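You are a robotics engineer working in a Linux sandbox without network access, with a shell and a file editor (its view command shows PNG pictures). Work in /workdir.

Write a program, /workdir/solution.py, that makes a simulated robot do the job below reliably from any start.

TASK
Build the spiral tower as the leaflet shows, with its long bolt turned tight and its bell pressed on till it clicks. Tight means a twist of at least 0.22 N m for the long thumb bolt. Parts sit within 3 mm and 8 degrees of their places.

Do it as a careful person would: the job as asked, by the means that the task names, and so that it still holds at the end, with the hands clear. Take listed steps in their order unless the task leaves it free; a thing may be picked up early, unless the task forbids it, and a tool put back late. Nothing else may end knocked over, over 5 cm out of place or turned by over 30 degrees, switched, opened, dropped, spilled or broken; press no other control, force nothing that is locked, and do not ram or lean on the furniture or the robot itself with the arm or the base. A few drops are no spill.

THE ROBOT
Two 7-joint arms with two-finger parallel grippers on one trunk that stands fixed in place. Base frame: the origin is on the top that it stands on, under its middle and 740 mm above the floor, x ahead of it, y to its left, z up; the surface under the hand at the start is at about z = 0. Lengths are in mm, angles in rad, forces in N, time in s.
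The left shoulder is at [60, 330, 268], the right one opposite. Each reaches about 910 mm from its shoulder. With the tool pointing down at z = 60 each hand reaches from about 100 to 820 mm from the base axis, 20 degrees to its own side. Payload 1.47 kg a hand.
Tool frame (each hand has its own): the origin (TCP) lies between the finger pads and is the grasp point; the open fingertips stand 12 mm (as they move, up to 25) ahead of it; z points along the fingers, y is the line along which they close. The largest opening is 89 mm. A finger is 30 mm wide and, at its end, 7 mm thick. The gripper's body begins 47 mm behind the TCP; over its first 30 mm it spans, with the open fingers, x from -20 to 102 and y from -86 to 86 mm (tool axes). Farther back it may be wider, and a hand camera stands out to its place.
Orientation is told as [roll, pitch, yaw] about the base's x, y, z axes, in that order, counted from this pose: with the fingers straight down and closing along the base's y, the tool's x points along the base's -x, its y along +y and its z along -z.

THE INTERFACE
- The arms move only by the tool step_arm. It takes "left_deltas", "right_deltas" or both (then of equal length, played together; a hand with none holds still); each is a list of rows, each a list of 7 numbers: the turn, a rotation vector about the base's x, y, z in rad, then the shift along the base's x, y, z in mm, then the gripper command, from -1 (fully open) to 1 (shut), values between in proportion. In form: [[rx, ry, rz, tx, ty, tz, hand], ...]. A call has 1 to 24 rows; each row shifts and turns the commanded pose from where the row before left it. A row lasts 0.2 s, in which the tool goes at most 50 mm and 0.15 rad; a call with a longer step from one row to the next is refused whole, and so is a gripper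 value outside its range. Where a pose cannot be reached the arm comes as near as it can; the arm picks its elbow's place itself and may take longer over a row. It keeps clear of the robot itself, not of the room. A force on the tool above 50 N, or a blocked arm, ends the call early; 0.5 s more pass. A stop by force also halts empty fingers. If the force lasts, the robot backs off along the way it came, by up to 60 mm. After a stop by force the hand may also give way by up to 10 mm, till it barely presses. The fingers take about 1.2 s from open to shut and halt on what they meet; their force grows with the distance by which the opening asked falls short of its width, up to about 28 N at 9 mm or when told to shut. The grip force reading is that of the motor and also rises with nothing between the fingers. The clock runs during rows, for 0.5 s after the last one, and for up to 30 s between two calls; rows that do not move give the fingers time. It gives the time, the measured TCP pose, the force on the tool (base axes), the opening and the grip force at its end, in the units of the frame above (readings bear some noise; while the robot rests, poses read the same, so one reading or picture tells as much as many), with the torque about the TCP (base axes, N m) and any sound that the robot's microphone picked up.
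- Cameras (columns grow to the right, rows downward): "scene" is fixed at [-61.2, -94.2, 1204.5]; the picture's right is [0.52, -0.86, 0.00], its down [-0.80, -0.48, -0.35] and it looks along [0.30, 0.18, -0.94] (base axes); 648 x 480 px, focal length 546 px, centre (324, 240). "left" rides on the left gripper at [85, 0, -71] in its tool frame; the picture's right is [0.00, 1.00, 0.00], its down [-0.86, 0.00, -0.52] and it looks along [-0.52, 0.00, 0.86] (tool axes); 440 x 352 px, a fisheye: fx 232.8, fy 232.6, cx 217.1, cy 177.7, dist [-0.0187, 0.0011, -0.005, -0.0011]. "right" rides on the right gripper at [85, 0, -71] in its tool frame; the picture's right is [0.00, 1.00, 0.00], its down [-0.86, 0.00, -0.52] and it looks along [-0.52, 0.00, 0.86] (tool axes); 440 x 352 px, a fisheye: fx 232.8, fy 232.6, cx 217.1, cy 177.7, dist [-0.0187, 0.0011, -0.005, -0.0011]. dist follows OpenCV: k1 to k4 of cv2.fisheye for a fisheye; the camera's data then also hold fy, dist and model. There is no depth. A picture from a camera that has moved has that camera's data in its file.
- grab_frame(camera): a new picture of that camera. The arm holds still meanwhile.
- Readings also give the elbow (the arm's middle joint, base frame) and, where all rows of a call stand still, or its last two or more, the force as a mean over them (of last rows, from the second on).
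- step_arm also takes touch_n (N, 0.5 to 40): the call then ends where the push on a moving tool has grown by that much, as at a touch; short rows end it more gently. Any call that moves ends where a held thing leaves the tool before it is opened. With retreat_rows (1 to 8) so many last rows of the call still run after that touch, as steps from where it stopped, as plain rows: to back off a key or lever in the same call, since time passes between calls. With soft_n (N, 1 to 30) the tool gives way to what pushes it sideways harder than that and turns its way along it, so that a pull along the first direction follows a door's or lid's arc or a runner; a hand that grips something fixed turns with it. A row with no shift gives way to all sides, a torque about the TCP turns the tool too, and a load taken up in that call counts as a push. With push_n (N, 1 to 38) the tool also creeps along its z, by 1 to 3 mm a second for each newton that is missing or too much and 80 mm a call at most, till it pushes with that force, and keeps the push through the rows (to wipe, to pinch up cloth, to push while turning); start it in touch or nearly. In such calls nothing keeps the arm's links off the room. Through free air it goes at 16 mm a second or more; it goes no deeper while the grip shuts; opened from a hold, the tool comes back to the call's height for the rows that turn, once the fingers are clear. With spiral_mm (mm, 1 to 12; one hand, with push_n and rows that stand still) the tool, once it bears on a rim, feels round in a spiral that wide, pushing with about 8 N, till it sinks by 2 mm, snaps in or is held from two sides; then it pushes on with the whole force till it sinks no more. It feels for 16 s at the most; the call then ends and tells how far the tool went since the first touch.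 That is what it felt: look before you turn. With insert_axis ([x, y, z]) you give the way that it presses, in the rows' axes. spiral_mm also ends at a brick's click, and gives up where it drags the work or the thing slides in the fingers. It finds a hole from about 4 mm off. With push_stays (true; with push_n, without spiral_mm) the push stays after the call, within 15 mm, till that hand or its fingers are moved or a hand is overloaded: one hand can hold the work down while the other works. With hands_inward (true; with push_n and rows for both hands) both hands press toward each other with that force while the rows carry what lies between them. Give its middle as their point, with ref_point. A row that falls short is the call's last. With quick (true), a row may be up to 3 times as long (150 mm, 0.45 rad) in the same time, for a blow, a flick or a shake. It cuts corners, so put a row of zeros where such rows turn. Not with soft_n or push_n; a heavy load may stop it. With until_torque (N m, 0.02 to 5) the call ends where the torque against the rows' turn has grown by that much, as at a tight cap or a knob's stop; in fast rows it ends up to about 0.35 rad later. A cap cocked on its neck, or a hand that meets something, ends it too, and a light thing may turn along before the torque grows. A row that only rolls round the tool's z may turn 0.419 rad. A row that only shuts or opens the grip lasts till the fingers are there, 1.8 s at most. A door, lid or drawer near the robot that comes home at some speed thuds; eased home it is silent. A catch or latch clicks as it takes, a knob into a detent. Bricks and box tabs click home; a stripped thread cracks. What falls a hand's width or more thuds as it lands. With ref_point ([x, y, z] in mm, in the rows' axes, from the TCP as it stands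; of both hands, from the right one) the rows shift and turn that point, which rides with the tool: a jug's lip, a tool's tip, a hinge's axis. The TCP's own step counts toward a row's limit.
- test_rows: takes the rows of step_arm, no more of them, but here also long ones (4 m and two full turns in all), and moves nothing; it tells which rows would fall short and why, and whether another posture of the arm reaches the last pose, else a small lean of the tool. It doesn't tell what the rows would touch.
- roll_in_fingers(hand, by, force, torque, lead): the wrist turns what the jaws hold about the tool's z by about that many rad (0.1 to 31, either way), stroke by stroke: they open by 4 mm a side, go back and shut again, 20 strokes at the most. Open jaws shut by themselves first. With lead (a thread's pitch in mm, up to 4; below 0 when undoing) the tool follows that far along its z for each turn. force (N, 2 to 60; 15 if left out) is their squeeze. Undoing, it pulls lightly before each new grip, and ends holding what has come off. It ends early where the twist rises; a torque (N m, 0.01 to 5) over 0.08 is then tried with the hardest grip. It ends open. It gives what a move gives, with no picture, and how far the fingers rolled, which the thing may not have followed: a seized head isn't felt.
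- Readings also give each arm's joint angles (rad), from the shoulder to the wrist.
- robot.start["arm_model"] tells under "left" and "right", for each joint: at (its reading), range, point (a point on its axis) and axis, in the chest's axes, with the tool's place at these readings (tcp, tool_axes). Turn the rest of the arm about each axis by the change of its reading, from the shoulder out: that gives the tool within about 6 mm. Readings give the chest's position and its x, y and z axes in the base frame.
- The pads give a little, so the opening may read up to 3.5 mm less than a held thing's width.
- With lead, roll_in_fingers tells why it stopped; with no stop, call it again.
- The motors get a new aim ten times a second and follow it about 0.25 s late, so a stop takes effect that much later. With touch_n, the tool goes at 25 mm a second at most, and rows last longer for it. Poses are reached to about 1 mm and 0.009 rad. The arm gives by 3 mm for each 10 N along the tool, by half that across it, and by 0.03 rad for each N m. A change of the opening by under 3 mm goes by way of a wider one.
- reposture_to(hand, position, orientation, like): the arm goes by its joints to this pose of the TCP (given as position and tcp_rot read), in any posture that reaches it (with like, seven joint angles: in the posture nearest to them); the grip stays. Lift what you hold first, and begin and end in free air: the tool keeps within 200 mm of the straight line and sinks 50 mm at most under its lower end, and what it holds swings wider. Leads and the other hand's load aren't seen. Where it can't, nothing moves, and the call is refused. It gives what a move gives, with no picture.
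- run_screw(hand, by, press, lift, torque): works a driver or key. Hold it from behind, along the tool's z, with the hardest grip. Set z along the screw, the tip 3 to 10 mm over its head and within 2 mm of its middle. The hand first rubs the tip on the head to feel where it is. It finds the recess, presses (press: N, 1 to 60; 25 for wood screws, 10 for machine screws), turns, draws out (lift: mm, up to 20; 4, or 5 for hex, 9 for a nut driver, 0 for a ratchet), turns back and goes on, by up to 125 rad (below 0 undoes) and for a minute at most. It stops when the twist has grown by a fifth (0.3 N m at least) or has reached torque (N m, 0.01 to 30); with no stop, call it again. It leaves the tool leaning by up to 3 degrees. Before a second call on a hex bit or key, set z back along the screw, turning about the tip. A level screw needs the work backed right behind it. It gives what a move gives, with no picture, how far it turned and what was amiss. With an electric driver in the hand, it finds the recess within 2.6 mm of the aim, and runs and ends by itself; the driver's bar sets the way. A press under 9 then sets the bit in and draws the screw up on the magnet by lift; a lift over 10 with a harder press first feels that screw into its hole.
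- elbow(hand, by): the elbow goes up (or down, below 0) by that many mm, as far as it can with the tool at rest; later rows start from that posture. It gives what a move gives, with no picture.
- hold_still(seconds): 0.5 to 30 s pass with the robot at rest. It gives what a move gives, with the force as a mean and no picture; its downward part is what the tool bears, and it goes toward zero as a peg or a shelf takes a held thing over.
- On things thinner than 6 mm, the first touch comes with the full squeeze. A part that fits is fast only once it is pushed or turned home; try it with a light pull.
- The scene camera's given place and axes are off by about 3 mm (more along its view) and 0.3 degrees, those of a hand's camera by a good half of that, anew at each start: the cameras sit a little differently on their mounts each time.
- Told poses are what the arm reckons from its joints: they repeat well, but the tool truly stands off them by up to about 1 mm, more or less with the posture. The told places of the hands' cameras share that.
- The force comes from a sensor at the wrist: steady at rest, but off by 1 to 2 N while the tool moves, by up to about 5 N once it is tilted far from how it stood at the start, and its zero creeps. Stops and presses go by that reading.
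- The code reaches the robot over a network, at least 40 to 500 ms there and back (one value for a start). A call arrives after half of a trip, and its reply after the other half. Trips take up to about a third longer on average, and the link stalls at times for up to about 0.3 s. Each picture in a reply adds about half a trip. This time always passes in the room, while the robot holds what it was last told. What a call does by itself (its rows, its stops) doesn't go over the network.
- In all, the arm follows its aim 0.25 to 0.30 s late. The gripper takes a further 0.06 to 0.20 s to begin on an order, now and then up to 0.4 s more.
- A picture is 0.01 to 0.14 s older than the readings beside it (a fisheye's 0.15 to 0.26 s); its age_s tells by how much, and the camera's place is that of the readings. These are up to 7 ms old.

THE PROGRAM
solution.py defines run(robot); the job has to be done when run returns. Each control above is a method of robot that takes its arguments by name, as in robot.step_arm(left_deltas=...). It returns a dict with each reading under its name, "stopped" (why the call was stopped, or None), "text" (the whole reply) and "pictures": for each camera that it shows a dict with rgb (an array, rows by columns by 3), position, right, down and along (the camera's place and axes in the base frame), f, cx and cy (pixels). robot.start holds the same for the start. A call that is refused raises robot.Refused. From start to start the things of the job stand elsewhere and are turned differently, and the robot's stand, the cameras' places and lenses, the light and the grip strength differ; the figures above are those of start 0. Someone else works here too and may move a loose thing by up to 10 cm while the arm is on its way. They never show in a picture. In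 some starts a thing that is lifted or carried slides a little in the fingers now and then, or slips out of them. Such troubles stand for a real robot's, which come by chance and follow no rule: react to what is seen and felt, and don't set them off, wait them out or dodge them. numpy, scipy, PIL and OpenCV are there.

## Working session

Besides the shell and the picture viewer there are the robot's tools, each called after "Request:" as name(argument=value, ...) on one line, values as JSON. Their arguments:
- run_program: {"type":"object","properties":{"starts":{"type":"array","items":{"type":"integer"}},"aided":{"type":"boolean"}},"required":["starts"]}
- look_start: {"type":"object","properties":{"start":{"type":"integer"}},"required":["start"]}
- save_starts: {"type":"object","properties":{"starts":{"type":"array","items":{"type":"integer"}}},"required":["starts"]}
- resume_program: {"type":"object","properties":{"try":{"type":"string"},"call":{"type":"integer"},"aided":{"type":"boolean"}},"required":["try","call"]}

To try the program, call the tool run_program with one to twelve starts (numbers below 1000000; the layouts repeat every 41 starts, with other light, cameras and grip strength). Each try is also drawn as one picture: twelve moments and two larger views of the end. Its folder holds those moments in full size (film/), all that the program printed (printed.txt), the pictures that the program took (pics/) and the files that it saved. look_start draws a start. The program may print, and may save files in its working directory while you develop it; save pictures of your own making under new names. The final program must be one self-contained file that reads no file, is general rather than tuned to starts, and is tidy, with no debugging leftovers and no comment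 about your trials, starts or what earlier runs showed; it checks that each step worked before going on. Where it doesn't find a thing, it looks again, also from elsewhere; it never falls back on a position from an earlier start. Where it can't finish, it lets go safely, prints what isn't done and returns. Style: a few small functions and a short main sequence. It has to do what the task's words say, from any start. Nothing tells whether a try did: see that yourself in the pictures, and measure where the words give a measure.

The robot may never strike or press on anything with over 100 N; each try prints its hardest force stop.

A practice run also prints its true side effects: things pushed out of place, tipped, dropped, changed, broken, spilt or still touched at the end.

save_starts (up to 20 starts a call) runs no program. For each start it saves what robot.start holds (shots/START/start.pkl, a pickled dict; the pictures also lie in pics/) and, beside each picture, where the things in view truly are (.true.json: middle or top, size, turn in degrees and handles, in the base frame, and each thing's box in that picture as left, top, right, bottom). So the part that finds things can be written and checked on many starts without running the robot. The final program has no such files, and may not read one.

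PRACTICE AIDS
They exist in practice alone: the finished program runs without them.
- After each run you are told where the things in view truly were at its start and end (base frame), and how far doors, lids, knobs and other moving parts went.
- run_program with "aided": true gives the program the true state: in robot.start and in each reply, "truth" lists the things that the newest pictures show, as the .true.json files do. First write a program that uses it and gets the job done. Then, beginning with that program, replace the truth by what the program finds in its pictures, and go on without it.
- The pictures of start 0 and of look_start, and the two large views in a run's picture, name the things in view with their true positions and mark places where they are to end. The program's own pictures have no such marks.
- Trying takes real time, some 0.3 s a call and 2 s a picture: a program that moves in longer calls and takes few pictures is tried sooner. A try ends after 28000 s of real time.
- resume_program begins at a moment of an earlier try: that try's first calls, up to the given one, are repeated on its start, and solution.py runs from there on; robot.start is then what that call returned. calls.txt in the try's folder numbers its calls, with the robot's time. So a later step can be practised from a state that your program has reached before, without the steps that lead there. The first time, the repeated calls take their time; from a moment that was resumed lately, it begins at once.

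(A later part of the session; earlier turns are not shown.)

Request:
run_program(starts=[43,45,47,50,51,52,54,55])

```text
start 43: the program ran to its end; ended at 955 s after 530 calls; force stops 0; side effects: none; picture: runs/028_start43/film.png
truly, at the start (base frame, mm): spiral tower base middle [343.0, -33.0, 14.0], turned 88.0 degrees; foot drum middle [177.0, -74.0, 15.0], turned 125.0 degrees; catch cup middle [420.0, -543.0, 8.0], turned -110.0 degrees; run-out chute middle [384.0, -206.0, 21.0], turned 102.0 degrees; spiral ramp middle [170.0, 35.0, 11.0], turned 81.0 degrees; spiral ramp middle [381.0, 421.0, 15.0], turned 101.0 degrees; spiral ramp middle [184.0, -197.0, 14.0], turned -167.0 degrees; spiral ramp middle [442.0, 275.0, 15.0], turned -5.0 degrees; spiral ramp middle [522.0, 476.0, 14.0], turned 26.0 degrees; spiral ramp middle [256.0, 426.0, 15.0], turned -3.0 degrees; spiral ramp middle [345.0, 280.0, 15.0], turned -6.0 degrees; funnel bracket middle [477.0, -284.0, 15.0], turned -147.0 degrees; brass collar middle [564.0, -289.0, 4.0], turned -98.0 degrees; ball funnel middle [475.0, -31.0, 16.0], turned -141.0 degrees; bell post middle [447.0, -465.0, 22.0], turned 72.0 degrees; long thumb bolt middle [307.0, -503.0, 11.0], turned 168.0 degrees
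truly, at the end (base frame, mm): spiral tower base middle [343.0, -33.0, 14.0], turned 88.0 degrees; foot drum middle [329.0, -73.0, 37.0], turned 88.0 degrees; catch cup middle [376.0, 26.0, 30.0], turned -21.0 degrees; run-out chute middle [375.0, -39.0, 39.0], turned 88.0 degrees; spiral ramp middle [329.0, -90.0, 57.0], turned 88.0 degrees; spiral ramp middle [330.0, -55.0, 93.0], turned -92.0 degrees; spiral ramp middle [329.0, -91.0, 81.0], turned 88.0 degrees; spiral ramp middle [330.0, -55.0, 69.0], turned -92.0 degrees; spiral ramp middle [329.0, -90.0, 129.0], turned 89.0 degrees; spiral ramp middle [331.0, -55.0, 117.0], turned -92.0 degrees; spiral ramp middle [329.0, -90.0, 105.0], turned 88.0 degrees; funnel bracket middle [310.0, -83.0, 141.0], turned 89.0 degrees; brass collar middle [329.0, -73.0, 156.0], turned -52.0 degrees; ball funnel middle [289.0, -94.0, 160.0], turned -156.0 degrees; long thumb bolt middle [329.0, -73.0, 99.0], turned -82.0 degrees; brass bell middle [377.0, 26.0, 56.0], turned 21.0 degrees

start 45: the program ran to its end; ended at 1510 s after 725 calls; force stops 1, the hardest at 50 N; side effects: none; picture: runs/028_start45/film.png
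truly, at the start (base frame, mm): spiral tower base middle [279.0, 143.0, 14.0], turned 174.0 degrees; foot drum middle [183.0, 9.0, 15.0], turned -35.0 degrees; catch cup middle [245.0, -255.0, 12.0], turned 12.0 degrees; run-out chute middle [471.0, 66.0, 17.0], turned -123.0 degrees; spiral ramp middle [160.0, 484.0, 11.0], turned 20.0 degrees; spiral ramp middle [365.0, 485.0, 15.0], turned -5.0 degrees; spiral ramp middle [390.0, -124.0, 15.0], turned 117.0 degrees; spiral ramp middle [498.0, 400.0, 16.0], turned -133.0 degrees; spiral ramp middle [538.0, 547.0, 12.0], turned 92.0 degrees; spiral ramp middle [268.0, 485.0, 15.0], turned -1.0 degrees; spiral ramp middle [364.0, 343.0, 15.0], turned -4.0 degrees; funnel bracket middle [235.0, -426.0, 11.0], turned 101.0 degrees; brass collar middle [398.0, -262.0, 8.0], turned -134.0 degrees; ball funnel middle [568.0, -368.0, 16.0], turned 15.0 degrees; bell post middle [549.0, -153.0, 22.0], turned -28.0 degrees; long thumb bolt middle [333.0, -226.0, 20.0], turned 90.0 degrees
truly, at the end (base frame, mm): spiral tower base middle [280.0, 144.0, 14.0], turned 175.0 degrees; foot drum middle [319.0, 128.0, 37.0], turned -5.0 degrees; catch cup middle [223.0, 182.0, 30.0], turned 39.0 degrees; run-out chute middle [287.0, 175.0, 39.0], turned 175.0 degrees; spiral ramp middle [337.0, 126.0, 105.0], turned 175.0 degrees; spiral ramp middle [302.0, 129.0, 117.0], turned -5.0 degrees; spiral ramp middle [337.0, 126.0, 81.0], turned 175.0 degrees; spiral ramp middle [302.0, 129.0, 69.0], turned -5.0 degrees; spiral ramp middle [337.0, 126.0, 129.0], turned 175.0 degrees; spiral ramp middle [302.0, 129.0, 93.0], turned -5.0 degrees; spiral ramp middle [337.0, 126.0, 57.0], turned 175.0 degrees; funnel bracket middle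 [328.0, 107.0, 141.0], turned 175.0 degrees; brass collar middle [319.0, 127.0, 156.0], turned -78.0 degrees; ball funnel middle [338.0, 87.0, 160.0], turned 71.0 degrees; bell post middle [223.0, 181.0, 36.0], turned -150.0 degrees; long thumb bolt middle [318.0, 128.0, 99.0], turned -167.0 degrees

start 47: the program ran to its end; ended at 1585 s after 1031 calls; force stops 0; side effects: none; picture: runs/028_start47/film.png
truly, at the start (base frame, mm): spiral tower base middle [385.0, -46.0, 14.0], turned 91.0 degrees; foot drum middle [243.0, -253.0, 19.0], turned -148.0 degrees; catch cup middle [350.0, -435.0, 12.0], turned -26.0 degrees; run-out chute middle [192.0, -56.0, 17.0], turned 62.0 degrees; spiral ramp middle [269.0, 178.0, 15.0], turned 2.0 degrees; spiral ramp middle [366.0, 322.0, 15.0], turned -4.0 degrees; spiral ramp middle [385.0, -278.0, 15.0], turned -1.0 degrees; spiral ramp middle [572.0, 241.0, 11.0], turned 133.0 degrees; spiral ramp middle [525.0, 388.0, 14.0], turned 36.0 degrees; spiral ramp middle [269.0, 321.0, 15.0], turned 0.0 degrees; spiral ramp middle [366.0, 180.0, 15.0], turned -3.0 degrees; funnel bracket middle [620.0, -332.0, 11.0], turned -43.0 degrees; brass collar middle [174.0, -378.0, 4.0], turned 81.0 degrees; ball funnel middle [620.0, -494.0, 16.0], turned -92.0 degrees; bell post middle [431.0, -552.0, 22.0], turned 72.0 degrees; long thumb bolt middle [475.0, -420.0, 15.0], turned -104.0 degrees
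truly, at the end (base frame, mm): spiral tower base middle [381.0, -48.0, 14.0], turned 90.0 degrees; catch cup middle [414.0, 12.0, 30.0], turned 36.0 degrees; run-out chute middle [413.0, -52.0, 39.0], turned 89.0 degrees; spiral ramp middle [368.0, -105.0, 105.0], turned 90.0 degrees; spiral ramp middle [368.0, -70.0, 93.0], turned -91.0 degrees; spiral ramp middle [368.0, -105.0, 81.0], turned 89.0 degrees; spiral ramp middle [368.0, -70.0, 69.0], turned -91.0 degrees; spiral ramp middle [368.0, -105.0, 129.0], turned 90.0 degrees; spiral ramp middle [368.0, -70.0, 117.0], turned -91.0 degrees; spiral ramp middle [367.0, -105.0, 57.0], turned 89.0 degrees; funnel bracket middle [349.0, -98.0, 141.0], turned 90.0 degrees; ball funnel middle [329.0, -110.0, 160.0], turned -17.0 degrees; long thumb bolt middle [368.0, -87.0, 99.0], turned -97.0 degrees; brass bell middle [414.0, 12.0, 56.0], turned -58.0 degrees

start 50: the program ran to its end; ended at 1071 s after 636 calls; force stops 0; side effects: none; picture: runs/028_start50/film.png
truly, at the start (base frame, mm): spiral tower base middle [227.0, -43.0, 14.0], turned 4.0 degrees; foot drum middle [484.0, -114.0, 15.0], turned 26.0 degrees; catch cup middle [172.0, -513.0, 8.0], turned -89.0 degrees; run-out chute middle [425.0, -485.0, 21.0], turned -9.0 degrees; spiral ramp middle [183.0, 159.0, 11.0], turned -54.0 degrees; spiral ramp middle [366.0, 322.0, 15.0], turned -4.0 degrees; spiral ramp middle [334.0, -271.0, 15.0], turned -99.0 degrees; spiral ramp middle [463.0, 180.0, 15.0], turned -2.0 degrees; spiral ramp middle [463.0, 321.0, 15.0], turned 1.0 degrees; spiral ramp middle [209.0, 391.0, 13.0], turned -140.0 degrees; spiral ramp middle [338.0, 169.0, 15.0], turned 144.0 degrees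; funnel bracket middle [193.0, -221.0, 11.0], turned -155.0 degrees; brass collar middle [201.0, -345.0, 4.0], turned 126.0 degrees; ball funnel middle [483.0, -421.0, 20.0], turned -97.0 degrees; bell post middle [364.0, -561.0, 22.0], turned 44.0 degrees; long thumb bolt middle [537.0, -561.0, 9.0], turned -67.0 degrees
truly, at the end (base frame, mm): spiral tower base middle [226.0, -43.0, 14.0], turned 5.0 degrees; catch cup middle [288.0, -69.0, 30.0], turned -68.0 degrees; run-out chute middle [224.0, -75.0, 39.0], turned 5.0 degrees; spiral ramp middle [167.0, -35.0, 57.0], turned 5.0 degrees; spiral ramp middle [203.0, -32.0, 93.0], turned -175.0 degrees; spiral ramp middle [168.0, -35.0, 105.0], turned 5.0 degrees; spiral ramp middle [203.0, -32.0, 69.0], turned -175.0 degrees; spiral ramp middle [167.0, -35.0, 129.0], turned 5.0 degrees; spiral ramp middle [203.0, -32.0, 117.0], turned -175.0 degrees; spiral ramp middle [168.0, -35.0, 81.0], turned 5.0 degrees; funnel bracket middle [172.0, -15.0, 141.0], turned 5.0 degrees; brass collar middle [185.0, -33.0, 156.0], turned 131.0 degrees; ball funnel middle [159.0, 4.0, 160.0], turned -41.0 degrees; bell post middle [288.0, -70.0, 36.0], turned 124.0 degrees; long thumb bolt middle [185.0, -33.0, 99.0], turned -121.0 degrees; brass bell middle [288.0, -70.0, 56.0], turned -74.0 degrees

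start 51: the program ran to its end; ended at 1356 s after 692 calls; force stops 0; side effects: none; picture: runs/028_start51/film.png
truly, at the start (base frame, mm): spiral tower base middle [286.0, -130.0, 14.0], turned 174.0 degrees; foot drum middle [217.0, -674.0, 15.0], turned 161.0 degrees; catch cup middle [111.0, -446.0, 8.0], turned -139.0 degrees; run-out chute middle [377.0, -688.0, 17.0], turned 52.0 degrees; spiral ramp middle [124.0, 77.0, 11.0], turned -8.0 degrees; spiral ramp middle [316.0, 222.0, 15.0], turned -4.0 degrees; spiral ramp middle [315.0, -387.0, 15.0], turned 3.0 degrees; spiral ramp middle [413.0, 80.0, 15.0], turned -2.0 degrees; spiral ramp middle [413.0, 221.0, 15.0], turned 1.0 degrees; spiral ramp middle [219.0, 221.0, 15.0], turned 0.0 degrees; spiral ramp middle [280.0, 108.0, 15.0], turned -93.0 degrees; funnel bracket middle [335.0, -502.0, 15.0], turned 176.0 degrees; brass collar middle [310.0, -673.0, 4.0], turned -125.0 degrees; ball funnel middle [227.0, -542.0, 20.0], turned -12.0 degrees; bell post middle [566.0, -478.0, 22.0], turned -35.0 degrees; long thumb bolt middle [428.0, -334.0, 13.0], turned 46.0 degrees
truly, at the end (base frame, mm): spiral tower base middle [285.0, -135.0, 14.0], turned 172.0 degrees; catch cup middle [231.0, -95.0, 30.0], turned -82.0 degrees; run-out chute middle [294.0, -104.0, 39.0], turned 171.0 degrees; spiral ramp middle [341.0, -156.0, 105.0], turned 171.0 degrees; spiral ramp middle [306.0, -150.0, 93.0], turned -9.0 degrees; spiral ramp middle [340.0, -156.0, 81.0], turned 171.0 degrees; spiral ramp middle [305.0, -151.0, 69.0], turned -10.0 degrees; spiral ramp middle [340.0, -156.0, 129.0], turned 171.0 degrees; spiral ramp middle [306.0, -150.0, 117.0], turned -10.0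 degrees; spiral ramp middle [340.0, -157.0, 57.0], turned 170.0 degrees; funnel bracket middle [331.0, -174.0, 141.0], turned 171.0 degrees; ball funnel middle [338.0, -196.0, 160.0], turned 36.0 degrees; bell post middle [231.0, -95.0, 36.0], turned 49.0 degrees; long thumb bolt middle [323.0, -154.0, 99.0], turned -67.0 degrees; brass bell middle [231.0, -95.0, 56.0], turned -130.0 degrees

start 52: the program ran to its end; ended at 1413 s after 653 calls; force stops 0; side effects: none; picture: runs/028_start52/film.png
truly, at the start (base frame, mm): spiral tower base middle [220.0, -5.0, 14.0], turned -29.0 degrees; foot drum middle [354.0, -377.0, 19.0], turned 178.0 degrees; catch cup middle [257.0, -346.0, 12.0], turned 28.0 degrees; run-out chute middle [580.0, -461.0, 17.0], turned -34.0 degrees; spiral ramp middle [269.0, 228.0, 15.0], turned 2.0 degrees; spiral ramp middle [383.0, 462.0, 13.0], turned 151.0 degrees; spiral ramp middle [365.0, -237.0, 15.0], turned 3.0 degrees; spiral ramp middle [463.0, 230.0, 15.0], turned -2.0 degrees; spiral ramp middle [540.0, 409.0, 14.0], turned 7.0 degrees; spiral ramp middle [269.0, 371.0, 15.0], turned 0.0 degrees; spiral ramp middle [366.0, 230.0, 15.0], turned -3.0 degrees; funnel bracket middle [603.0, -272.0, 11.0], turned -165.0 degrees; brass collar middle [280.0, -257.0, 8.0], turned 32.0 degrees; ball funnel middle [436.0, -78.0, 16.0], turned -113.0 degrees; bell post middle [181.0, -188.0, 22.0], turned -104.0 degrees; long thumb bolt middle [448.0, -282.0, 13.0], turned 37.0 degrees
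truly, at the end (base frame, mm): spiral tower base middle [219.0, -6.0, 14.0], turned -29.0 degrees; foot drum middle [190.0, 25.0, 37.0], turned -89.0 degrees; catch cup middle [256.0, -63.0, 30.0], turned 42.0 degrees; run-out chute middle [199.0, -32.0, 39.0], turned -29.0 degrees; spiral ramp middle [175.0, 33.0, 57.0], turned -29.0 degrees; spiral ramp middle [206.0, 16.0, 117.0], turned 152.0 degrees; spiral ramp middle [175.0, 33.0, 81.0], turned -29.0 degrees; spiral ramp middle [206.0, 16.0, 69.0], turned 151.0 degrees; spiral ramp middle [175.0, 32.0, 129.0], turned -28.0 degrees; spiral ramp middle [206.0, 16.0, 93.0], turned 151.0 degrees; spiral ramp middle [175.0, 33.0, 105.0], turned -28.0 degrees; funnel bracket middle [190.0, 46.0, 141.0], turned -28.0 degrees; ball funnel middle [189.0, 70.0, 160.0], turned -80.0 degrees; long thumb bolt middle [190.0, 25.0, 99.0], turned 151.0 degrees; brass bell middle [256.0, -63.0, 56.0], turned -178.0 degrees

start 54: the program ran to its end; ended at 1257 s after 654 calls; force stops 0; side effects: none; picture: runs/028_start54/film.png
truly, at the start (base frame, mm): spiral tower base middle [364.0, 114.0, 14.0], turned -168.0 degrees; foot drum middle [419.0, -241.0, 19.0], turned 16.0 degrees; catch cup middle [208.0, -433.0, 8.0], turned 161.0 degrees; run-out chute middle [176.0, -66.0, 17.0], turned -107.0 degrees; spiral ramp middle [224.0, 326.0, 16.0], turned 39.0 degrees; spiral ramp middle [324.0, 488.0, 15.0], turned 5.0 degrees; spiral ramp middle [365.0, -137.0, 15.0], turned 3.0 degrees; spiral ramp middle [441.0, 362.0, 15.0], turned 7.0 degrees; spiral ramp middle [420.0, 501.0, 15.0], turned 10.0 degrees; spiral ramp middle [151.0, 507.0, 14.0], turned -139.0 degrees; spiral ramp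 middle [345.0, 347.0, 15.0], turned 6.0 degrees; funnel bracket middle [278.0, -257.0, 15.0], turned -154.0 degrees; brass collar middle [493.0, -254.0, 8.0], turned -47.0 degrees; ball funnel middle [484.0, -92.0, 20.0], turned 164.0 degrees; bell post middle [522.0, -213.0, 22.0], turned 121.0 degrees; long thumb bolt middle [136.0, -156.0, 9.0], turned -85.0 degrees
truly, at the end (base frame, mm): spiral tower base middle [364.0, 113.0, 14.0], turned -168.0 degrees; catch cup middle [299.0, 132.0, 30.0], turned -155.0 degrees; run-out chute middle [362.0, 145.0, 39.0], turned -168.0 degrees; spiral ramp middle [423.0, 112.0, 105.0], turned -168.0 degrees; spiral ramp middle [389.0, 105.0, 93.0], turned 12.0 degrees; spiral ramp middle [423.0, 112.0, 81.0], turned -168.0 degrees; spiral ramp middle [389.0, 105.0, 69.0], turned 12.0 degrees; spiral ramp middle [423.0, 112.0, 129.0], turned -168.0 degrees; spiral ramp middle [389.0, 104.0, 117.0], turned 12.0 degrees; spiral ramp middle [423.0, 112.0, 57.0], turned -168.0 degrees; funnel bracket middle [421.0, 91.0, 141.0], turned -168.0 degrees; brass collar middle [406.0, 108.0, 156.0], turned -12.0 degrees; ball funnel middle [436.0, 75.0, 160.0], turned -170.0 degrees; long thumb bolt middle [406.0, 108.0, 99.0], turned -159.0 degrees; brass bell middle [299.0, 131.0, 56.0], turned 56.0 degrees

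start 55: the program ran to its end; ended at 1466 s after 762 calls; force stops 0; side effects: none; picture: runs/028_start55/film.png
truly, at the start (base frame, mm): spiral tower base middle [276.0, 157.0, 14.0], turned -83.0 degrees; foot drum middle [241.0, -57.0, 19.0], turned 23.0 degrees; catch cup middle [118.0, 33.0, 8.0], turned 43.0 degrees; run-out chute middle [558.0, -269.0, 17.0], turned -46.0 degrees; spiral ramp middle [204.0, 369.0, 15.0], turned 3.0 degrees; spiral ramp middle [338.0, 570.0, 16.0], turned -42.0 degrees; spiral ramp middle [267.0, -387.0, 11.0], turned 75.0 degrees; spiral ramp middle [398.0, 372.0, 15.0], turned -1.0 degrees; spiral ramp middle [549.0, 517.0, 11.0], turned -152.0 degrees; spiral ramp middle [179.0, 551.0, 16.0], turned 9.0 degrees; spiral ramp middle [301.0, 372.0, 15.0], turned -2.0 degrees; funnel bracket middle [221.0, -150.0, 15.0], turned 8.0 degrees; brass collar middle [431.0, -255.0, 8.0], turned -93.0 degrees; ball funnel middle [421.0, 167.0, 16.0], turned -65.0 degrees; bell post middle [192.0, -272.0, 26.0], turned -58.0 degrees; long thumb bolt middle [579.0, -185.0, 9.0], turned 99.0 degrees
truly, at the end (base frame, mm): spiral tower base middle [277.0, 165.0, 14.0], turned -80.0 degrees; catch cup middle [257.0, 101.0, 30.0], turned 66.0 degrees; run-out chute middle [245.0, 164.0, 39.0], turned -81.0 degrees; spiral ramp middle [281.0, 224.0, 81.0], turned -80.0 degrees; spiral ramp middle [287.0, 190.0, 117.0], turned 100.0 degrees; spiral ramp middle [281.0, 225.0, 129.0], turned -80.0 degrees; spiral ramp middle [287.0, 190.0, 69.0], turned 100.0 degrees; spiral ramp middle [281.0, 225.0, 105.0], turned -80.0 degrees; spiral ramp middle [287.0, 190.0, 93.0], turned 100.0 degrees; spiral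 ramp middle [281.0, 224.0, 57.0], turned -80.0 degrees; funnel bracket middle [301.0, 221.0, 141.0], turned -80.0 degrees; brass collar middle [284.0, 207.0, 156.0], turned -45.0 degrees; ball funnel middle [318.0, 236.0, 160.0], turned -87.0 degrees; long thumb bolt middle [284.0, 207.0, 99.0], turned -166.0 degrees; brass bell middle [256.0, 101.0, 56.0], turned 65.0 degrees
```

```bash
cd /workdir; cat runs/028*/printed.txt; N=18 ./tr 028; grep -h -E 'route' runs/028*/log.txt | awk '{print $4,$5,$6}' | sort | uniq -c; grep -E 'limit|leant|blocked' runs/028*/log.txt | cut -c1-220
```

```text
-- 028_start43
-- 028_start45
  s0 77 172s spiral [-0.58  0.72  0.15 -0.    0.    0.  ]
  s2 161 320s spiral [-0.98 -0.23 -0.22  0.01  0.    0.  ]
  s3 179 348s the fingers missed the green ramp
  s9 404 758s > reposture_to ['heard: thud', 'stopped (left hand): the held thing left the too
  s9 404 758s stopped (left hand): the held thing left the tool; the commanded pose is
-- 028_start47
  s0 74 154s spiral [-4.88 -1.26 -0.5  -0.    0.01 -0.04]
  s12 553 750s the thumb bolt does not go in
  s12 554 752s REFUSED reposture_to it found no way there; nothing moved
  s12 695 901s the thumb bolt does not go in
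  s12 727 949s the thumb bolt has slid in the fingers
  s12 796 1031s the brass collar has left its seat
  s12 848 1157s spiral [ 2.14 -1.3   2.   -0.01  0.01 -0.02]
  s16 988 1524s the bell has slid in the fingers
-- 028_start50
  s15 576 985s spiral [-0.16  0.81 -0.27  0.01  0.    0.01]
-- 028_start51
  s0 73 172s spiral [-2.06 -1.95 -0.64  0.01 -0.   -0.01]
  s15 627 1230s spiral [-2.14 -5.3  -0.31 -0.01 -0.03  0.02]
  s16 648 1265s > step_arm ['head pan, tilt: [-0.309, 1.084]', 'heard: thud']
  s16 649 1266s > reposture_to ['head pan, tilt: [-0.309, 1.084]', 'stopped (right hand): the he
  s16 649 1266s stopped (right hand): the held thing left the tool; the commanded pose i
-- 028_start52
  s0 64 152s stopped in row 3 (right hand): the held thing left the tool; the command
  s0 105 259s spiral [-1.62 -0.69 -0.53  0.01 -0.03  0.01]
  s2 164 365s spiral [-1.6   0.4  -0.26 -0.   -0.01 -0.01]
  s10 403 791s spiral [ 0.68  0.93 -0.3   0.02 -0.01 -0.01]
  s12 456 876s stopped (right hand): the held thing left the tool; the commanded pose i
  s14 539 1211s spiral [-0.31  0.35 -0.92 -0.01 -0.   -0.  ]
  s16 615 1343s the bell has slid in the fingers
-- 028_start54
  s0 71 154s spiral [-0.35 -1.91 -0.5   0.02  0.   -0.01]
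  s3 150 270s REFUSED reposture_to it found no way there; nothing moved
  s10 380 609s stopped (left hand): the held thing left the tool; the commanded pose is
  s16 604 1184s spiral [ 3.36  3.85  0.29  0.01 -0.   -0.01]
  s16 608 1187s the bell has slid in the fingers
-- 028_start55
  s12 453 698s REFUSED reposture_to it found no way there; nothing moved
      2 False 0 0
      3 False 0 1
      8 True 0 1
runs/028_start45/log.txt:177 347/604   > step_arm ['stopped in row 1 (left hand): the force on the tool passed its limit at 50 N (the readings are from after the stop); the commanded pose is now the measured one']
```

```bash
cd /workdir; for f in runs/028*/log.txt; do echo $f; awk '/=== step/{s=$5} (s==16 && ($3=="insert"||$3=="after"||$3=="spiral")) || (s==11 && $3=="after") || $3=="roll" || /=== step 17/' $f | cut -c1-150; done
```

```text
runs/028_start43/log.txt
400 597/1095 after [0.62 0.25 0.2 ] 0.62 [ 0.96  0.38 -1.45 -0.01  0.   -0.  ] #64
440 823/1670 roll the twist at the wrist rose to the torque asked for [328.7 -72.8 188.2]
521 945/1869 insert [ 2.4  -1.49 -3.61 -0.   -0.   -0.  ] [-6.   6.9 25.6]
527 950/1885 after [0.57 0.2  0.18] 0.57 [-0.09 -0.29 -1.12  0.01 -0.01 -0.  ] #85
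527 950/1885 === step 17 end
runs/028_start45/log.txt
572 1074/1831 after [0.53 0.24 0.15] 0.53 [-0.06  0.8  -0.22 -0.   -0.02 -0.  ] #81
636 1353/2451 roll the twist at the wrist rose to the torque asked for [318.  127.9 190.3]
716 1497/2650 insert [ 0.29  4.   -3.44  0.   -0.01  0.  ] [-2.9 -4.2 19.7]
722 1503/2668 after [0.54 0.32 0.25] 0.54 [ 0.49 -0.58 -1.24  0.    0.   -0.  ] #105
722 1503/2668 === step 17 end
runs/028_start47/log.txt
411 597/1106 after [0.78 0.33 0.29] 0.78 [-0.08  0.09 -2.09 -0.01 -0.   -0.  ] #62
912 1418/2874 roll the twist at the wrist rose to the torque asked for [368.1 -87.1 187.8]
1021 1576/3107 insert [ 2.03 -1.34 -2.08  0.    0.    0.  ] [-8.3  8.  28.2]
1027 1581/3118 after [0.54 0.25 0.14] 0.54 [-0.29  0.09 -0.42  0.01  0.01 -0.  ] #132
1027 1581/3118 === step 17 end
runs/028_start50/log.txt
439 622/1166 after [0.65 0.22 0.22] 0.65 [ 0.37 -0.01 -1.2   0.01  0.    0.  ] #68
522 913/1865 roll the twist at the wrist rose to the torque asked for [184.6 -33.3 186.2]
627 1062/2115 insert [ 2.54  1.48 -3.99  0.   -0.01 -0.01] [-3.1 -7.3 28.4]
633 1067/2130 after [0.7  0.33 0.25] 0.7 [-0.23 -0.27 -1.41  0.    0.01 -0.  ] #99
633 1067/2130 === step 17 end
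runs/028_start51/log.txt
410 697/1257 after [0.42 0.24 0.13] 0.42 [ 0.13  0.11 -0.49 -0.01  0.01  0.  ] #62
571 1129/2285 roll the twist at the wrist rose to the torque asked for [ 323.5 -150.1  184.5]
685 1346/2650 insert [ 0.54  1.16 -3.61  0.   -0.    0.  ] [-0.9  1.6  0. ]
689 1350/2659 after [0.59 0.26 0.22] 0.59 [ 0.24 -0.25 -0.95  0.    0.01 -0.  ] #97
689 1350/2659 === step 17 end
runs/028_start52/log.txt
438 843/1527 after [0.77 0.44 0.21] 0.77 [ 0.11 -0.84  0.03  0.    0.   -0.  ] #67
511 1162/2273 roll the twist at the wrist rose to the torque asked for [189.9  23.7 186.9]
644 1399/2644 insert [ 3.39 -4.05 -3.49 -0.01 -0.01 -0.  ] [ 0.4  4.5 22.9]
650 1406/2664 after [0.6  0.22 0.08] 0.6 [-0.07 -0.23 -1.4  -0.01  0.    0.  ] #101
650 1406/2664 === step 17 end
runs/028_start54/log.txt
458 754/1380 after [0.65 0.26 0.22] 0.65 [ 0.53 -0.35 -1.59  0.01 -0.01  0.  ] #72
520 1042/2110 roll the twist at the wrist rose to the torque asked for [405.9 108.2 184.8]
603 1167/2307 insert [ 3.03  6.45  0.3   0.02 -0.01  0.  ] [-0.7 -2.3 24.3]
604 1184/2431 spiral [ 3.36  3.85  0.29  0.01 -0.   -0.01]
645 1246/2531 insert [ 2.19 -1.66 -3.82  0.    0.   -0.  ] [-5.6  6.8 29.1]
650 1250/2549 after [0.57 0.33 0.18] 0.57 [ 0.12 -0.23 -1.68 -0.01  0.01  0.  ] #104
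650 1250/2549 === step 17 end
runs/028_start55/log.txt
411 604/1125 after [0.54 0.19 0.09] 0.54 [-0.44  0.37 -1.86  0.01 -0.   -0.  ] #62
495 929/1908 roll the twist at the wrist rose to the torque asked for [283.  206.7 188.5]
750 1456/2800 insert [ 0.97 -2.83 -3.76 -0.    0.   -0.  ] [-8.4  4.1 30.2]
755 1461/2813 after [0.71 0.33 0.27] 0.71 [-0.03  0.4  -1.77  0.02  0.01 -0.  ] #110
755 1461/2813 === step 17 end
```

```bash
cd /workdir; awk '($1>=411 && $1<=915)' runs/028_start47/log.txt | grep -v -e 'head pan' | cut -c1-170 | head -130
```

```text
411 597/1105 base 0.72 422 [-0.14 -0.29  0.12]
411 597/1106 after [0.78 0.33 0.29] 0.78 [-0.08  0.09 -2.09 -0.01 -0.   -0.  ] #62
411 597/1106 === step 12 thumb bolt
411 597/1106 plan left 5.83 True 33 [ 10.62   0.   163.07] [-0.57  0.   -0.82] [367.99 -87.82  18.95] 1.0
417 608/1119 locate thumb bolt [0.69 0.65 0.68 0.63] [ 551.17 -438.61    6.36] [0.52 2.01 0.   0.   0.   0.01] #63
417 608/1120 plan left 5.22 True 33 [ 10.61   0.   163.07] [-0.57  0.   -0.82] [367.99 -87.82  18.95] 1.0
424 617/1129 down None [ 0.13  0.38  0.56 -0.   -0.   -0.  ] [ 1.1 -0.3  0.2]
425 618/1130 gripped 34.1
427 619/1133 locate thumb bolt [0.63 0.61 0.61 0.59] [ 550.55 -440.15    6.35] [-0.62 -1.54 -0.   -0.   -0.   -0.02] #64
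427 619/1138 route False 0 1
433 634/1161 in hand 34.1 0.62 [ 0.51  1.02 -0.58  0.01 -0.01  0.1 ] #65
433 634/1161 base 0.6 75 [1.78 0.24 0.24]
433 634/1161 aim 0.59 208 [ 0.15 -0.67  0.01] #66
438 640/1174 thread [ -0.51   0.41 140.44   0.     0.    -0.  ] [-0.1  0.2  0.8]
444 646/1188 thread [  1.79  -0.5  140.44   0.     0.    -0.  ] [-0.1 -0.1  0.5]
450 652/1202 thread [ -0.04   2.2  140.44   0.    -0.01  -0.  ] [-0.5  0.2  0.7]
454 656/1213 thread [ -1.41  -1.57 140.44   0.     0.    -0.  ] [-0.3  0.3  1.1]
460 661/1226 thread [  2.24   1.67 140.44  -0.    -0.01   0.01] [0.1 0.6 1. ]
463 665/1240 thread [ -2.81   0.   132.24   0.     0.    -0.  ] [-0.1  0.2  0.8]
467 669/1256 thread [  1.    -2.04 132.34   0.     0.    -0.  ] [-0.2  0.4  0.9]
471 672/1263 in hand 34.1 0.64 [ 3.71 -0.32 -0.16  0.   -0.01  0.03] #67
471 672/1263 base 0.63 84 [ 0.54 -0.29  0.07]
471 672/1263 aim 0.21 202 [-0.01  0.01 -0.  ] #68
476 678/1275 thread [ -0.43  -0.02 140.25  -0.    -0.    -0.  ] [0.2 0.3 0.5]
482 683/1288 thread [  1.05   0.41 140.27  -0.     0.    -0.  ] [0.2 0.6 0.9]
488 689/1300 thread [ -0.19   1.53 140.24  -0.    -0.     0.01] [-0.1  0.3  0.9]
494 694/1313 thread [ -1.2   -2.33 140.14  -0.    -0.    -0.  ] [0.1 0.5 0.8]
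500 700/1327 thread [  1.63   2.66 140.27   0.     0.    -0.  ] [0.1 0.  1.1]
504 704/1337 thread [ -2.89   0.6  140.19   0.     0.    -0.  ] [-0.1  0.5  0.7]
510 710/1348 thread [  0.71  -0.64 140.18   0.01   0.    -0.  ] [0.  0.1 0.5]
514 713/1355 in hand 34.1 0.64 [ 2.46  0.19  0.26  0.   -0.01 -0.  ] #69
514 713/1355 base 0.61 82 [-0.33 -0.07 -0.01]
514 713/1355 aim 0.24 200 [-0.16 -0.34  0.  ] #70
519 718/1367 thread [  0.26  -0.01 140.62  -0.    -0.     0.01] [0.1 0.6 0.6]
525 724/1379 thread [  1.54  -0.03 140.27  -0.     0.     0.01] [0.  0.7 0.6]
531 730/1389 thread [ -2.72   2.04 140.37  -0.     0.     0.  ] [0.  0.3 0.9]
537 735/1398 thread [ -1.42  -1.86 140.15   0.    -0.     0.  ] [-0.2  0.   0.5]
540 738/1408 thread [  0.68   2.74 140.45   0.    -0.     0.  ] [-0.3  0.4  0.6]
545 743/1418 thread [ -1.92   0.04 140.35   0.    -0.     0.  ] [-0.2  0.7  0.5]
551 749/1432 thread [  1.18  -1.76 140.35   0.    -0.     0.  ] [-0.2  0.5  0.8]
553 750/1436 TROUBLE the thumb bolt does not go in
554 752/1440 route False 0 0
554 752/1441 REFUSED reposture_to it found no way there; nothing moved
554 752/1441 route False 0 1
559 761/1456 in hand 34.1 0.64 [ 1.15 -0.43 -0.03 -0.02  0.    0.  ] #71
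561 766/1461 lay None [ 0.14 -0.26 -0.83 -0.    0.    0.  ]
563 768/1464 plan left 4.85 True 33 [  6.78   0.   164.79] [-0.71  0.   -0.71] [370.2  -88.    18.95] 1.0
569 774/1472 locate thumb bolt [0.52 0.54 0.5  0.52] [159.43 -70.97   3.  ] [-2.27 -1.92  0.82 -0.07  0.05 -0.02] #72
569 774/1473 plan left 5.16 True 33 [ 13.78   0.   157.71] [-0.71 -0.   -0.71] [370.2  -88.    18.95] 1.0
575 784/1482 down None [-0.35  0.06 -0.88  0.   -0.   -0.  ] [0.1 0.5 0.4]
576 785/1484 gripped 34.1
578 786/1487 locate thumb bolt [0.61 0.56 0.59 0.55] [156.91 -68.5    2.32] [-2.52  2.46 -0.68 -0.    0.   -0.03] #73
583 794/1501 in hand 34.1 0.6 [ 0.84 -0.73 -0.41 -0.01 -0.01  0.08] #74
583 794/1501 base 0.66 112 [-1.47 -0.66 -0.24]
583 794/1501 aim 0.25 180 [-0.8  -0.31 -0.01] #75
588 800/1511 thread [  0.99  -0.2  140.45   0.    -0.     0.  ] [0.7 0.4 1. ]
594 805/1523 thread [  1.4    0.29 140.25  -0.     0.    -0.  ] [0.4 0.  0.9]
600 811/1535 thread [ -0.56   1.69 140.32   0.    -0.     0.  ] [0.6 0.1 1.1]
603 814/1544 thread [ -1.15  -2.09 140.32   0.    -0.     0.  ] [0.6 0.4 0.9]
606 817/1559 thread [  1.55   1.95 140.22   0.    -0.     0.  ] [0.5 0.3 1.1]
609 820/1570 thread [ -2.04   0.19 140.19   0.     0.    -0.  ] [ 0.5 -0.1  0.5]
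615 826/1582 thread [ -0.28  -2.32 140.26   0.     0.    -0.  ] [0.5 0.2 0.8]
619 829/1589 in hand 34.1 0.63 [-0.53 -1.9   0.13 -0.01  0.    0.03] #76
619 829/1589 base 0.68 123 [ 0.05  0.   -0.09]
619 829/1589 aim 0.24 181 [-0.74 -0.35 -0.  ] #77
624 834/1598 thread [ -0.76   0.18 140.64   0.     0.01   0.01] [0.6 0.2 1.1]
627 837/1608 thread [  2.5   -0.22 140.28  -0.    -0.    -0.  ] [0.4 0.  0.5]
630 840/1617 thread [ -0.9    1.78 140.28  -0.    -0.    -0.  ] [0.4 0.1 1.2]
634 844/1626 thread [ -0.89  -1.4  140.39   0.    -0.    -0.  ] [0.3 0.2 0.7]
640 850/1639 thread [  0.5    2.14 140.56  -0.    -0.     0.01] [0.4 0.3 0.8]
646 856/1651 thread [ -1.37   1.23 140.29   0.01  -0.     0.  ] [0.6 0.1 1.2]
650 860/1661 thread [  1.72  -1.65 140.46  -0.    -0.    -0.  ] [0.6 0.5 0.7]
654 862/1666 in hand 34.1 0.61 [-0.21 -0.72 -0.52 -0.01  0.    0.03] #78
654 862/1666 base 0.69 117 [ 0.13 -0.2  -0.12]
654 862/1667 aim 0.25 164 [-0.77 -0.44 -0.  ] #79
659 868/1677 thread [  0.27   0.14 139.84   0.    -0.     0.  ] [0.6 0.4 0.8]
665 873/1687 thread [  2.58  -0.51 139.81  -0.     0.     0.  ] [0.4 0.3 0.6]
669 877/1698 thread [ -1.02   1.59 140.01  -0.     0.     0.  ] [0.5 0.2 0.7]
675 883/1710 thread [ -1.52  -1.88 139.91  -0.     0.    -0.01] [0.2 0.3 0.8]
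681 888/1723 thread [  1.87   1.28 139.74  -0.    -0.     0.  ] [0.4 0.6 0.5]
687 894/1737 thread [ -2.08  -0.16 139.94   0.     0.     0.  ] [0.4 0.1 0.9]
693 900/1751 thread [  1.63  -2.39 139.88  -0.     0.    -0.  ] [0.3 0.5 0.8]
695 901/1755 TROUBLE the thumb bolt does not go in
701 911/1771 in hand 34.1 0.69 [-1.1   0.1  -0.21 -0.01  0.    0.01] #80
703 916/1777 lay None [ 0.23 -0.25  0.33  0.   -0.   -0.  ]
705 918/1781 plan right 3.7 True 33 [  6.71   0.   164.78] [-0.71  0.   -0.71] [368.6  -88.75  18.95] 1.0
712 929/1793 locate thumb bolt [0.71 0.7  0.7  0.68] [479.92 194.69   6.17] [-0.96 -0.18  0.05  0.   -0.    0.02] #81
712 929/1794 plan right 3.11 True 33 [  6.71   0.   164.78] [-0.71  0.   -0.71] [368.6  -88.75  18.95] 1.0
719 938/1804 down None [-0.14 -0.9  -0.48 -0.   -0.   -0.01] [-0.2 -0.5 -0.7]
720 940/1805 gripped 33.6
722 940/1808 locate thumb bolt [0.65 0.7  0.63 0.69] [481.79 196.27   6.44] [ 1.87  1.58  0.27 -0.02 -0.1   0.03] #82
727 949/1823 in hand 30.7 0.24 [-2.49 -1.23 -0.62 -0.01  0.01 -0.03] #83
727 949/1823 slid 0.38 [-17.71   0.25  19.34   0.01  -0.11   0.02] #84
727 949/1823 TROUBLE the thumb bolt has slid in the fingers
733 960/1839 in hand 30.5 0.4 [ 1.06  2.27 -0.22 -0.01 -0.02  0.02] #85
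733 960/1840 slid 0.43 [-100.44   -2.12   42.53   -0.     -0.64   -0.05] #86
735 965/1846 lay None [ 0.12 -0.89 -1.27  0.   -0.   -0.  ]
737 967/1850 plan right 4.95 True 33 [ 11.84   0.   161.39] [-0.71  0.   -0.71] [368.6  -88.75  18.95] 1.0
742 972/1856 locate thumb bolt [0.47 0.46 0.46 0.44] [490.82 149.17   6.36] [ 4.97  9.85  0.05  0.   -0.    0.04] #87
742 972/1857 plan right 4.43 True 33 [ 11.79   0.   161.38] [-0.71  0.   -0.71] [368.6  -88.75  18.95] 1.0
749 982/1867 down None [ 0.17 -0.06  0.05  0.   -0.   -0.  ] [ 0.  -0.3 -0.6]
750 983/1868 gripped 34.8
752 984/1871 locate thumb bolt [0.5  0.47 0.48 0.46] [491.19 152.67   6.36] [ 0.37  3.5   0.   -0.    0.    0.02] #88
757 993/1883 in hand 34.8 0.36 [-0.59  1.04  0.41  0.01  0.    0.03] #89
757 993/1884 slid 0.4 [-21.96  -0.43  18.97  -0.01  -0.1   -0.01] #90
757 993/1884 aim 0.11 152 [-1.1   0.13  0.  ] #91
759 996/1892 thread [ -0.37  -0.   140.02   0.     0.     0.  ] [ 0.3 -0.1  0.2]
765 1002/1906 thread [  1.78   0.47 140.32   0.     0.    -0.  ] [ 0.1 -0.1  0. ]
770 1008/1923 thread [ -1.16   1.67 132.22   0.     0.     0.01] [ 0.2  0.1 -0.1]
776 1013/1937 thread [ -1.93  -2.35 132.38  -0.01   0.    -0.  ] [ 0.3  0.  -0.1]
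780 1017/1947 thread [  1.07   1.28 132.35  -0.     0.     0.  ] [ 0.1 -0.1 -0.2]
786 1023/1959 thread [ -2.06   1.15 132.19   0.01  -0.     0.  ] [ 0.4 -0.3  0. ]
792 1028/1972 thread [  0.17  -2.42 132.35  -0.     0.     0.  ] [ 0.1 -0.2  0.1]
796 1031/1978 in hand 34.3 0.41 [-0.96  0.1   0.01  0.01 -0.    0.01] #92
796 1031/1978 aim -0.05 147 [-0.7  -0.16  0.01] #93
796 1031/1978 TROUBLE the brass collar has left its seat
797 1033/1981 route True 0 1
805 1045/1999 in hand 34.3 0.48 [-0.15  0.5   0.18 -0.   -0.02 -0.  ] #94
807 1050/2005 lay stopped in row 7 (right hand): the force on the to [ 0.81  0.72  2.29 -0.    0.01  0.  ]
809 1052/2007 draw clear [-12.99   7.5    0.  ] 6
825 1082/2108 examine brass collar 1 0.56 198 [379.72 -94.45 155.64] [ 0.18 -0.04 -0.98] #95
825 1082/2108 examine brass collar 1 0.55 191 [379.72 -94.45 155.64] [ 0.18 -0.04 -0.98] #96
825 1082/2108 examine brass collar 1 0.68 195 [379.72 -94.45 155.64] [ 0.18 -0.04 -0.98] #97
825 1082/2110 plan left 3.76 True 26.3 [ 2.34  8.75 26.14] [-0. -0. -1.] [368.52 -88.61 151.95] 1.0
830 1120/2144 locate brass collar [0.64 0.57] [381.94 -94.07 151.71] [1.51 0.54 0.   0.   0.   0.05] #98
830 1120/2145 plan left 3.18 True 26.3 [ 2.34  8.75 26.14] [-0. -0. -1.] [368.52 -88.61 151.95] 1.0
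834 1128/2152 down None [ 0.12  0.89 -0.66 -0.    0.   -0.  ] [0.7 0.4 0.2]
835 1129/2157 gripped 26.9
837 1130/2164 locate brass collar [0.51 0.55] [382.16 -93.43 154.3 ] [ 0.21  0.64  2.59  0.05  0.13 -0.02] #99
842 1134/2177 in hand 26.9 0.53 [-0.37 -0.09  0.32  0.01 -0.   -0.  ] #100
```

```bash
cd /workdir; awk '($1>=168 && $1<=200)' runs/028_start45/log.txt | cut -c1-170; echo;  awk '($1>=540 && $1<=635)' runs/028_start51/log.txt | grep -v -e 'head pan' | cut -c1-170
```

```text
171 334/586 locate green ramp [0.67 0.62 0.66 0.61] [381.75 341.28   4.02] [ 0.01  0.9   0.02 -0.    0.    0.04] #18
171 334/587 plan left 1.25 True 73.2 [-14.25 -11.96  19.57] [ 0.  0. -1.] [316.91 124.53  46.03] 1.0
176 345/599 down None [ 0.09 -0.63 -0.4   0.    0.   -0.  ] [-0.2 -0.1  0. ]
177 347/604   > step_arm ['stopped in row 1 (left hand): the force on the tool passed its limit at 50 N (the readings are from after the stop); the commanded pose is now 
177 347/604 gripped 0.0
179 348/611 locate green ramp [ 0.04 -0.    0.03 -0.02] [384.74 340.09   4.  ] [ 3.   -1.19 -0.02  0.   -0.    0.08] #19
179 348/611 TROUBLE the fingers missed the green ramp
185 357/630 green [('green r', 268, 357, 15, 60), ('green r', 267, 357, 10, 59), ('green r', 271, 363, 39, 15), ('green r', 269, 354, 39, 15)]
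196 380/772 examine green ramp 16 0.68 866 [269.06 358.13  14.91] [0.   0.02 1.  ] #20
196 380/772 examine green ramp 16 0.67 895 [269.06 358.13  14.91] [0.   0.02 1.  ] #21
196 380/772 examine green ramp 16 0.71 882 [269.06 358.13  14.91] [0.   0.02 1.  ] #22
196 380/773 plan right 3.34 True 73.2 [-14.25 -11.96  19.57] [ 0.  0. -1.] [316.91 124.53  46.03] 1.0
200 416/803 locate green ramp [0.7  0.65 0.7  0.64] [287.19 360.42   4.01] [-0.37  0.38  0.18  0.02 -0.   -0.01] #23
200 416/804 plan right 2.48 True 73.2 [-14.25 -11.96  19.57] [-0. -0. -1.] [316.91 124.53  46.03] 1.0

543 934/1695 thread [ -0.04   0.02 140.64   0.     0.01   0.  ] [-0.6  0.4  0.3]
549 941/1711 thread [  2.6   -0.34 140.27  -0.01  -0.     0.  ] [-0.4  0.7  0.7]
557 959/1811 thread [-2.32  0.15  6.9  -0.    0.01 -0.  ] [-0.4 -1.3 -0.3]
561 963/1819 base 0.68 155 [-0.66 -0.96 -0.13]
561 963/1820 after [0.08 0.07 0.05] 0.31 [-0.   -0.06  5.05  0.   -0.01  0.87] #75
561 963/1820 === step 13 tighten
567 971/1831 base 0.75 382 [ 0.49  1.26 -0.04]
571 1129/2285 roll the twist at the wrist rose to the torque asked for [ 323.5 -150.1  184.5]
574 1132/2290 base 0.8 464 [ 0.68 -1.01 -0.4 ]
574 1132/2291 after [0.05 0.12 0.28] 0.61 [ 0.09  0.07  0.13 -0.   -0.    0.55] #76
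574 1132/2291 === step 14 bell post
574 1132/2292 plan right 1.72 True 13.5 [ 0.    0.   45.95] [-0. -0. -1.] [230.25 -91.97  15.31] 1.0
580 1147/2309 locate bell post [0.62 0.57 0.6  0.56] [ 566.47 -479.88    0.  ] [-0.74 -1.57  0.    0.   -0.    0.  ] #77
580 1147/2310 plan right 1.06 True 13.5 [ 0.    0.   45.95] [ 0. -0. -1.] [230.25 -91.97  15.31] 1.0
586 1157/2321 down None [ 0.34 -0.11 -0.56 -0.   -0.   -0.  ] [-0.6  0.9  0.1]
587 1158/2323 gripped 14.1
589 1160/2326 locate bell post [0.59 0.62 0.57 0.6 ] [ 566.5  -478.94    1.88] [0.04 0.95 1.88 0.03 0.01 0.  ] #78
594 1169/2340 in hand 14.1 0.68 [ 0.06  0.26 -0.17  0.   -0.    0.  ] #79
594 1169/2340 base 0.75 402 [-0.59 -0.56 -0.03]
594 1169/2340 aim 0.74 404 [-0.12  0.09  0.08] #80
596 1174/2354 insert [ 0.07 -0.28  0.38 -0.   -0.   -0.  ] [-0.6  0.4  0.6]
600 1178/2362 base 0.74 342 [0.04 0.21 0.06]
600 1178/2362 after [0.67 0.4  0.27] 0.67 [-0.14 -0.46  0.08 -0.01  0.01 -0.  ] #81
600 1178/2362 === step 15 funnel
600 1178/2364 plan right 2.14 True 48.5 [-0.   -0.   45.14] [-0.  0. -1.] [ 340.62 -191.34  143.33] 1.0
606 1192/2377 locate funnel [0.82 0.77 0.8  0.75] [ 227.23 -542.37    3.99] [-0.37 -1.64 -0.   -0.   -0.    0.01] #82
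606 1192/2378 plan right 1.51 True 48.5 [ 0.    0.   45.14] [-0. -0. -1.] [ 340.62 -191.34  143.33] 1.0
613 1203/2389 down None [ 0.38  0.47  1.06 -0.    0.    0.  ] [-0.4  0.9 -0.2]
614 1205/2392 gripped 47.7
616 1206/2395 locate funnel [0.73 0.69 0.72 0.67] [ 227.1  -542.46    3.99] [-0.12 -0.1   0.   -0.    0.    0.01] #83
621 1214/2410 in hand 47.7 0.57 [-0.17  0.15 -0.44 -0.01  0.01  0.  ] #84
621 1214/2410 slid 0.58 [-1.36 -0.03  1.24 -0.01 -0.02 -0.  ] #85
621 1214/2410 base 0.8 424 [-0.19  1.21 -0.12]
621 1214/2410 aim 0.71 162 [-0.07 -0.36  0.47] #86
626 1222/2423 insert [-0.06 -0.12  6.55  0.   -0.   -0.  ] [-0.8  0.7 -0.5]
627 1230/2478 spiral [-2.14 -5.3  -0.31 -0.01 -0.03  0.02]
631 1234/2486 base 0.8 454 [ 0.74 -3.18 -1.59]
631 1234/2486 after [0.73 0.5  0.46] 0.73 [-0.8  -0.43  0.3   0.01 -0.   -0.  ] #87
631 1234/2486 === step 16 bell
631 1234/2487 plan right 2.08 True 12.2 [ 0.   -0.   44.42] [-0. -0. -1.] [231.38 -92.79  42.64] 1.0
```

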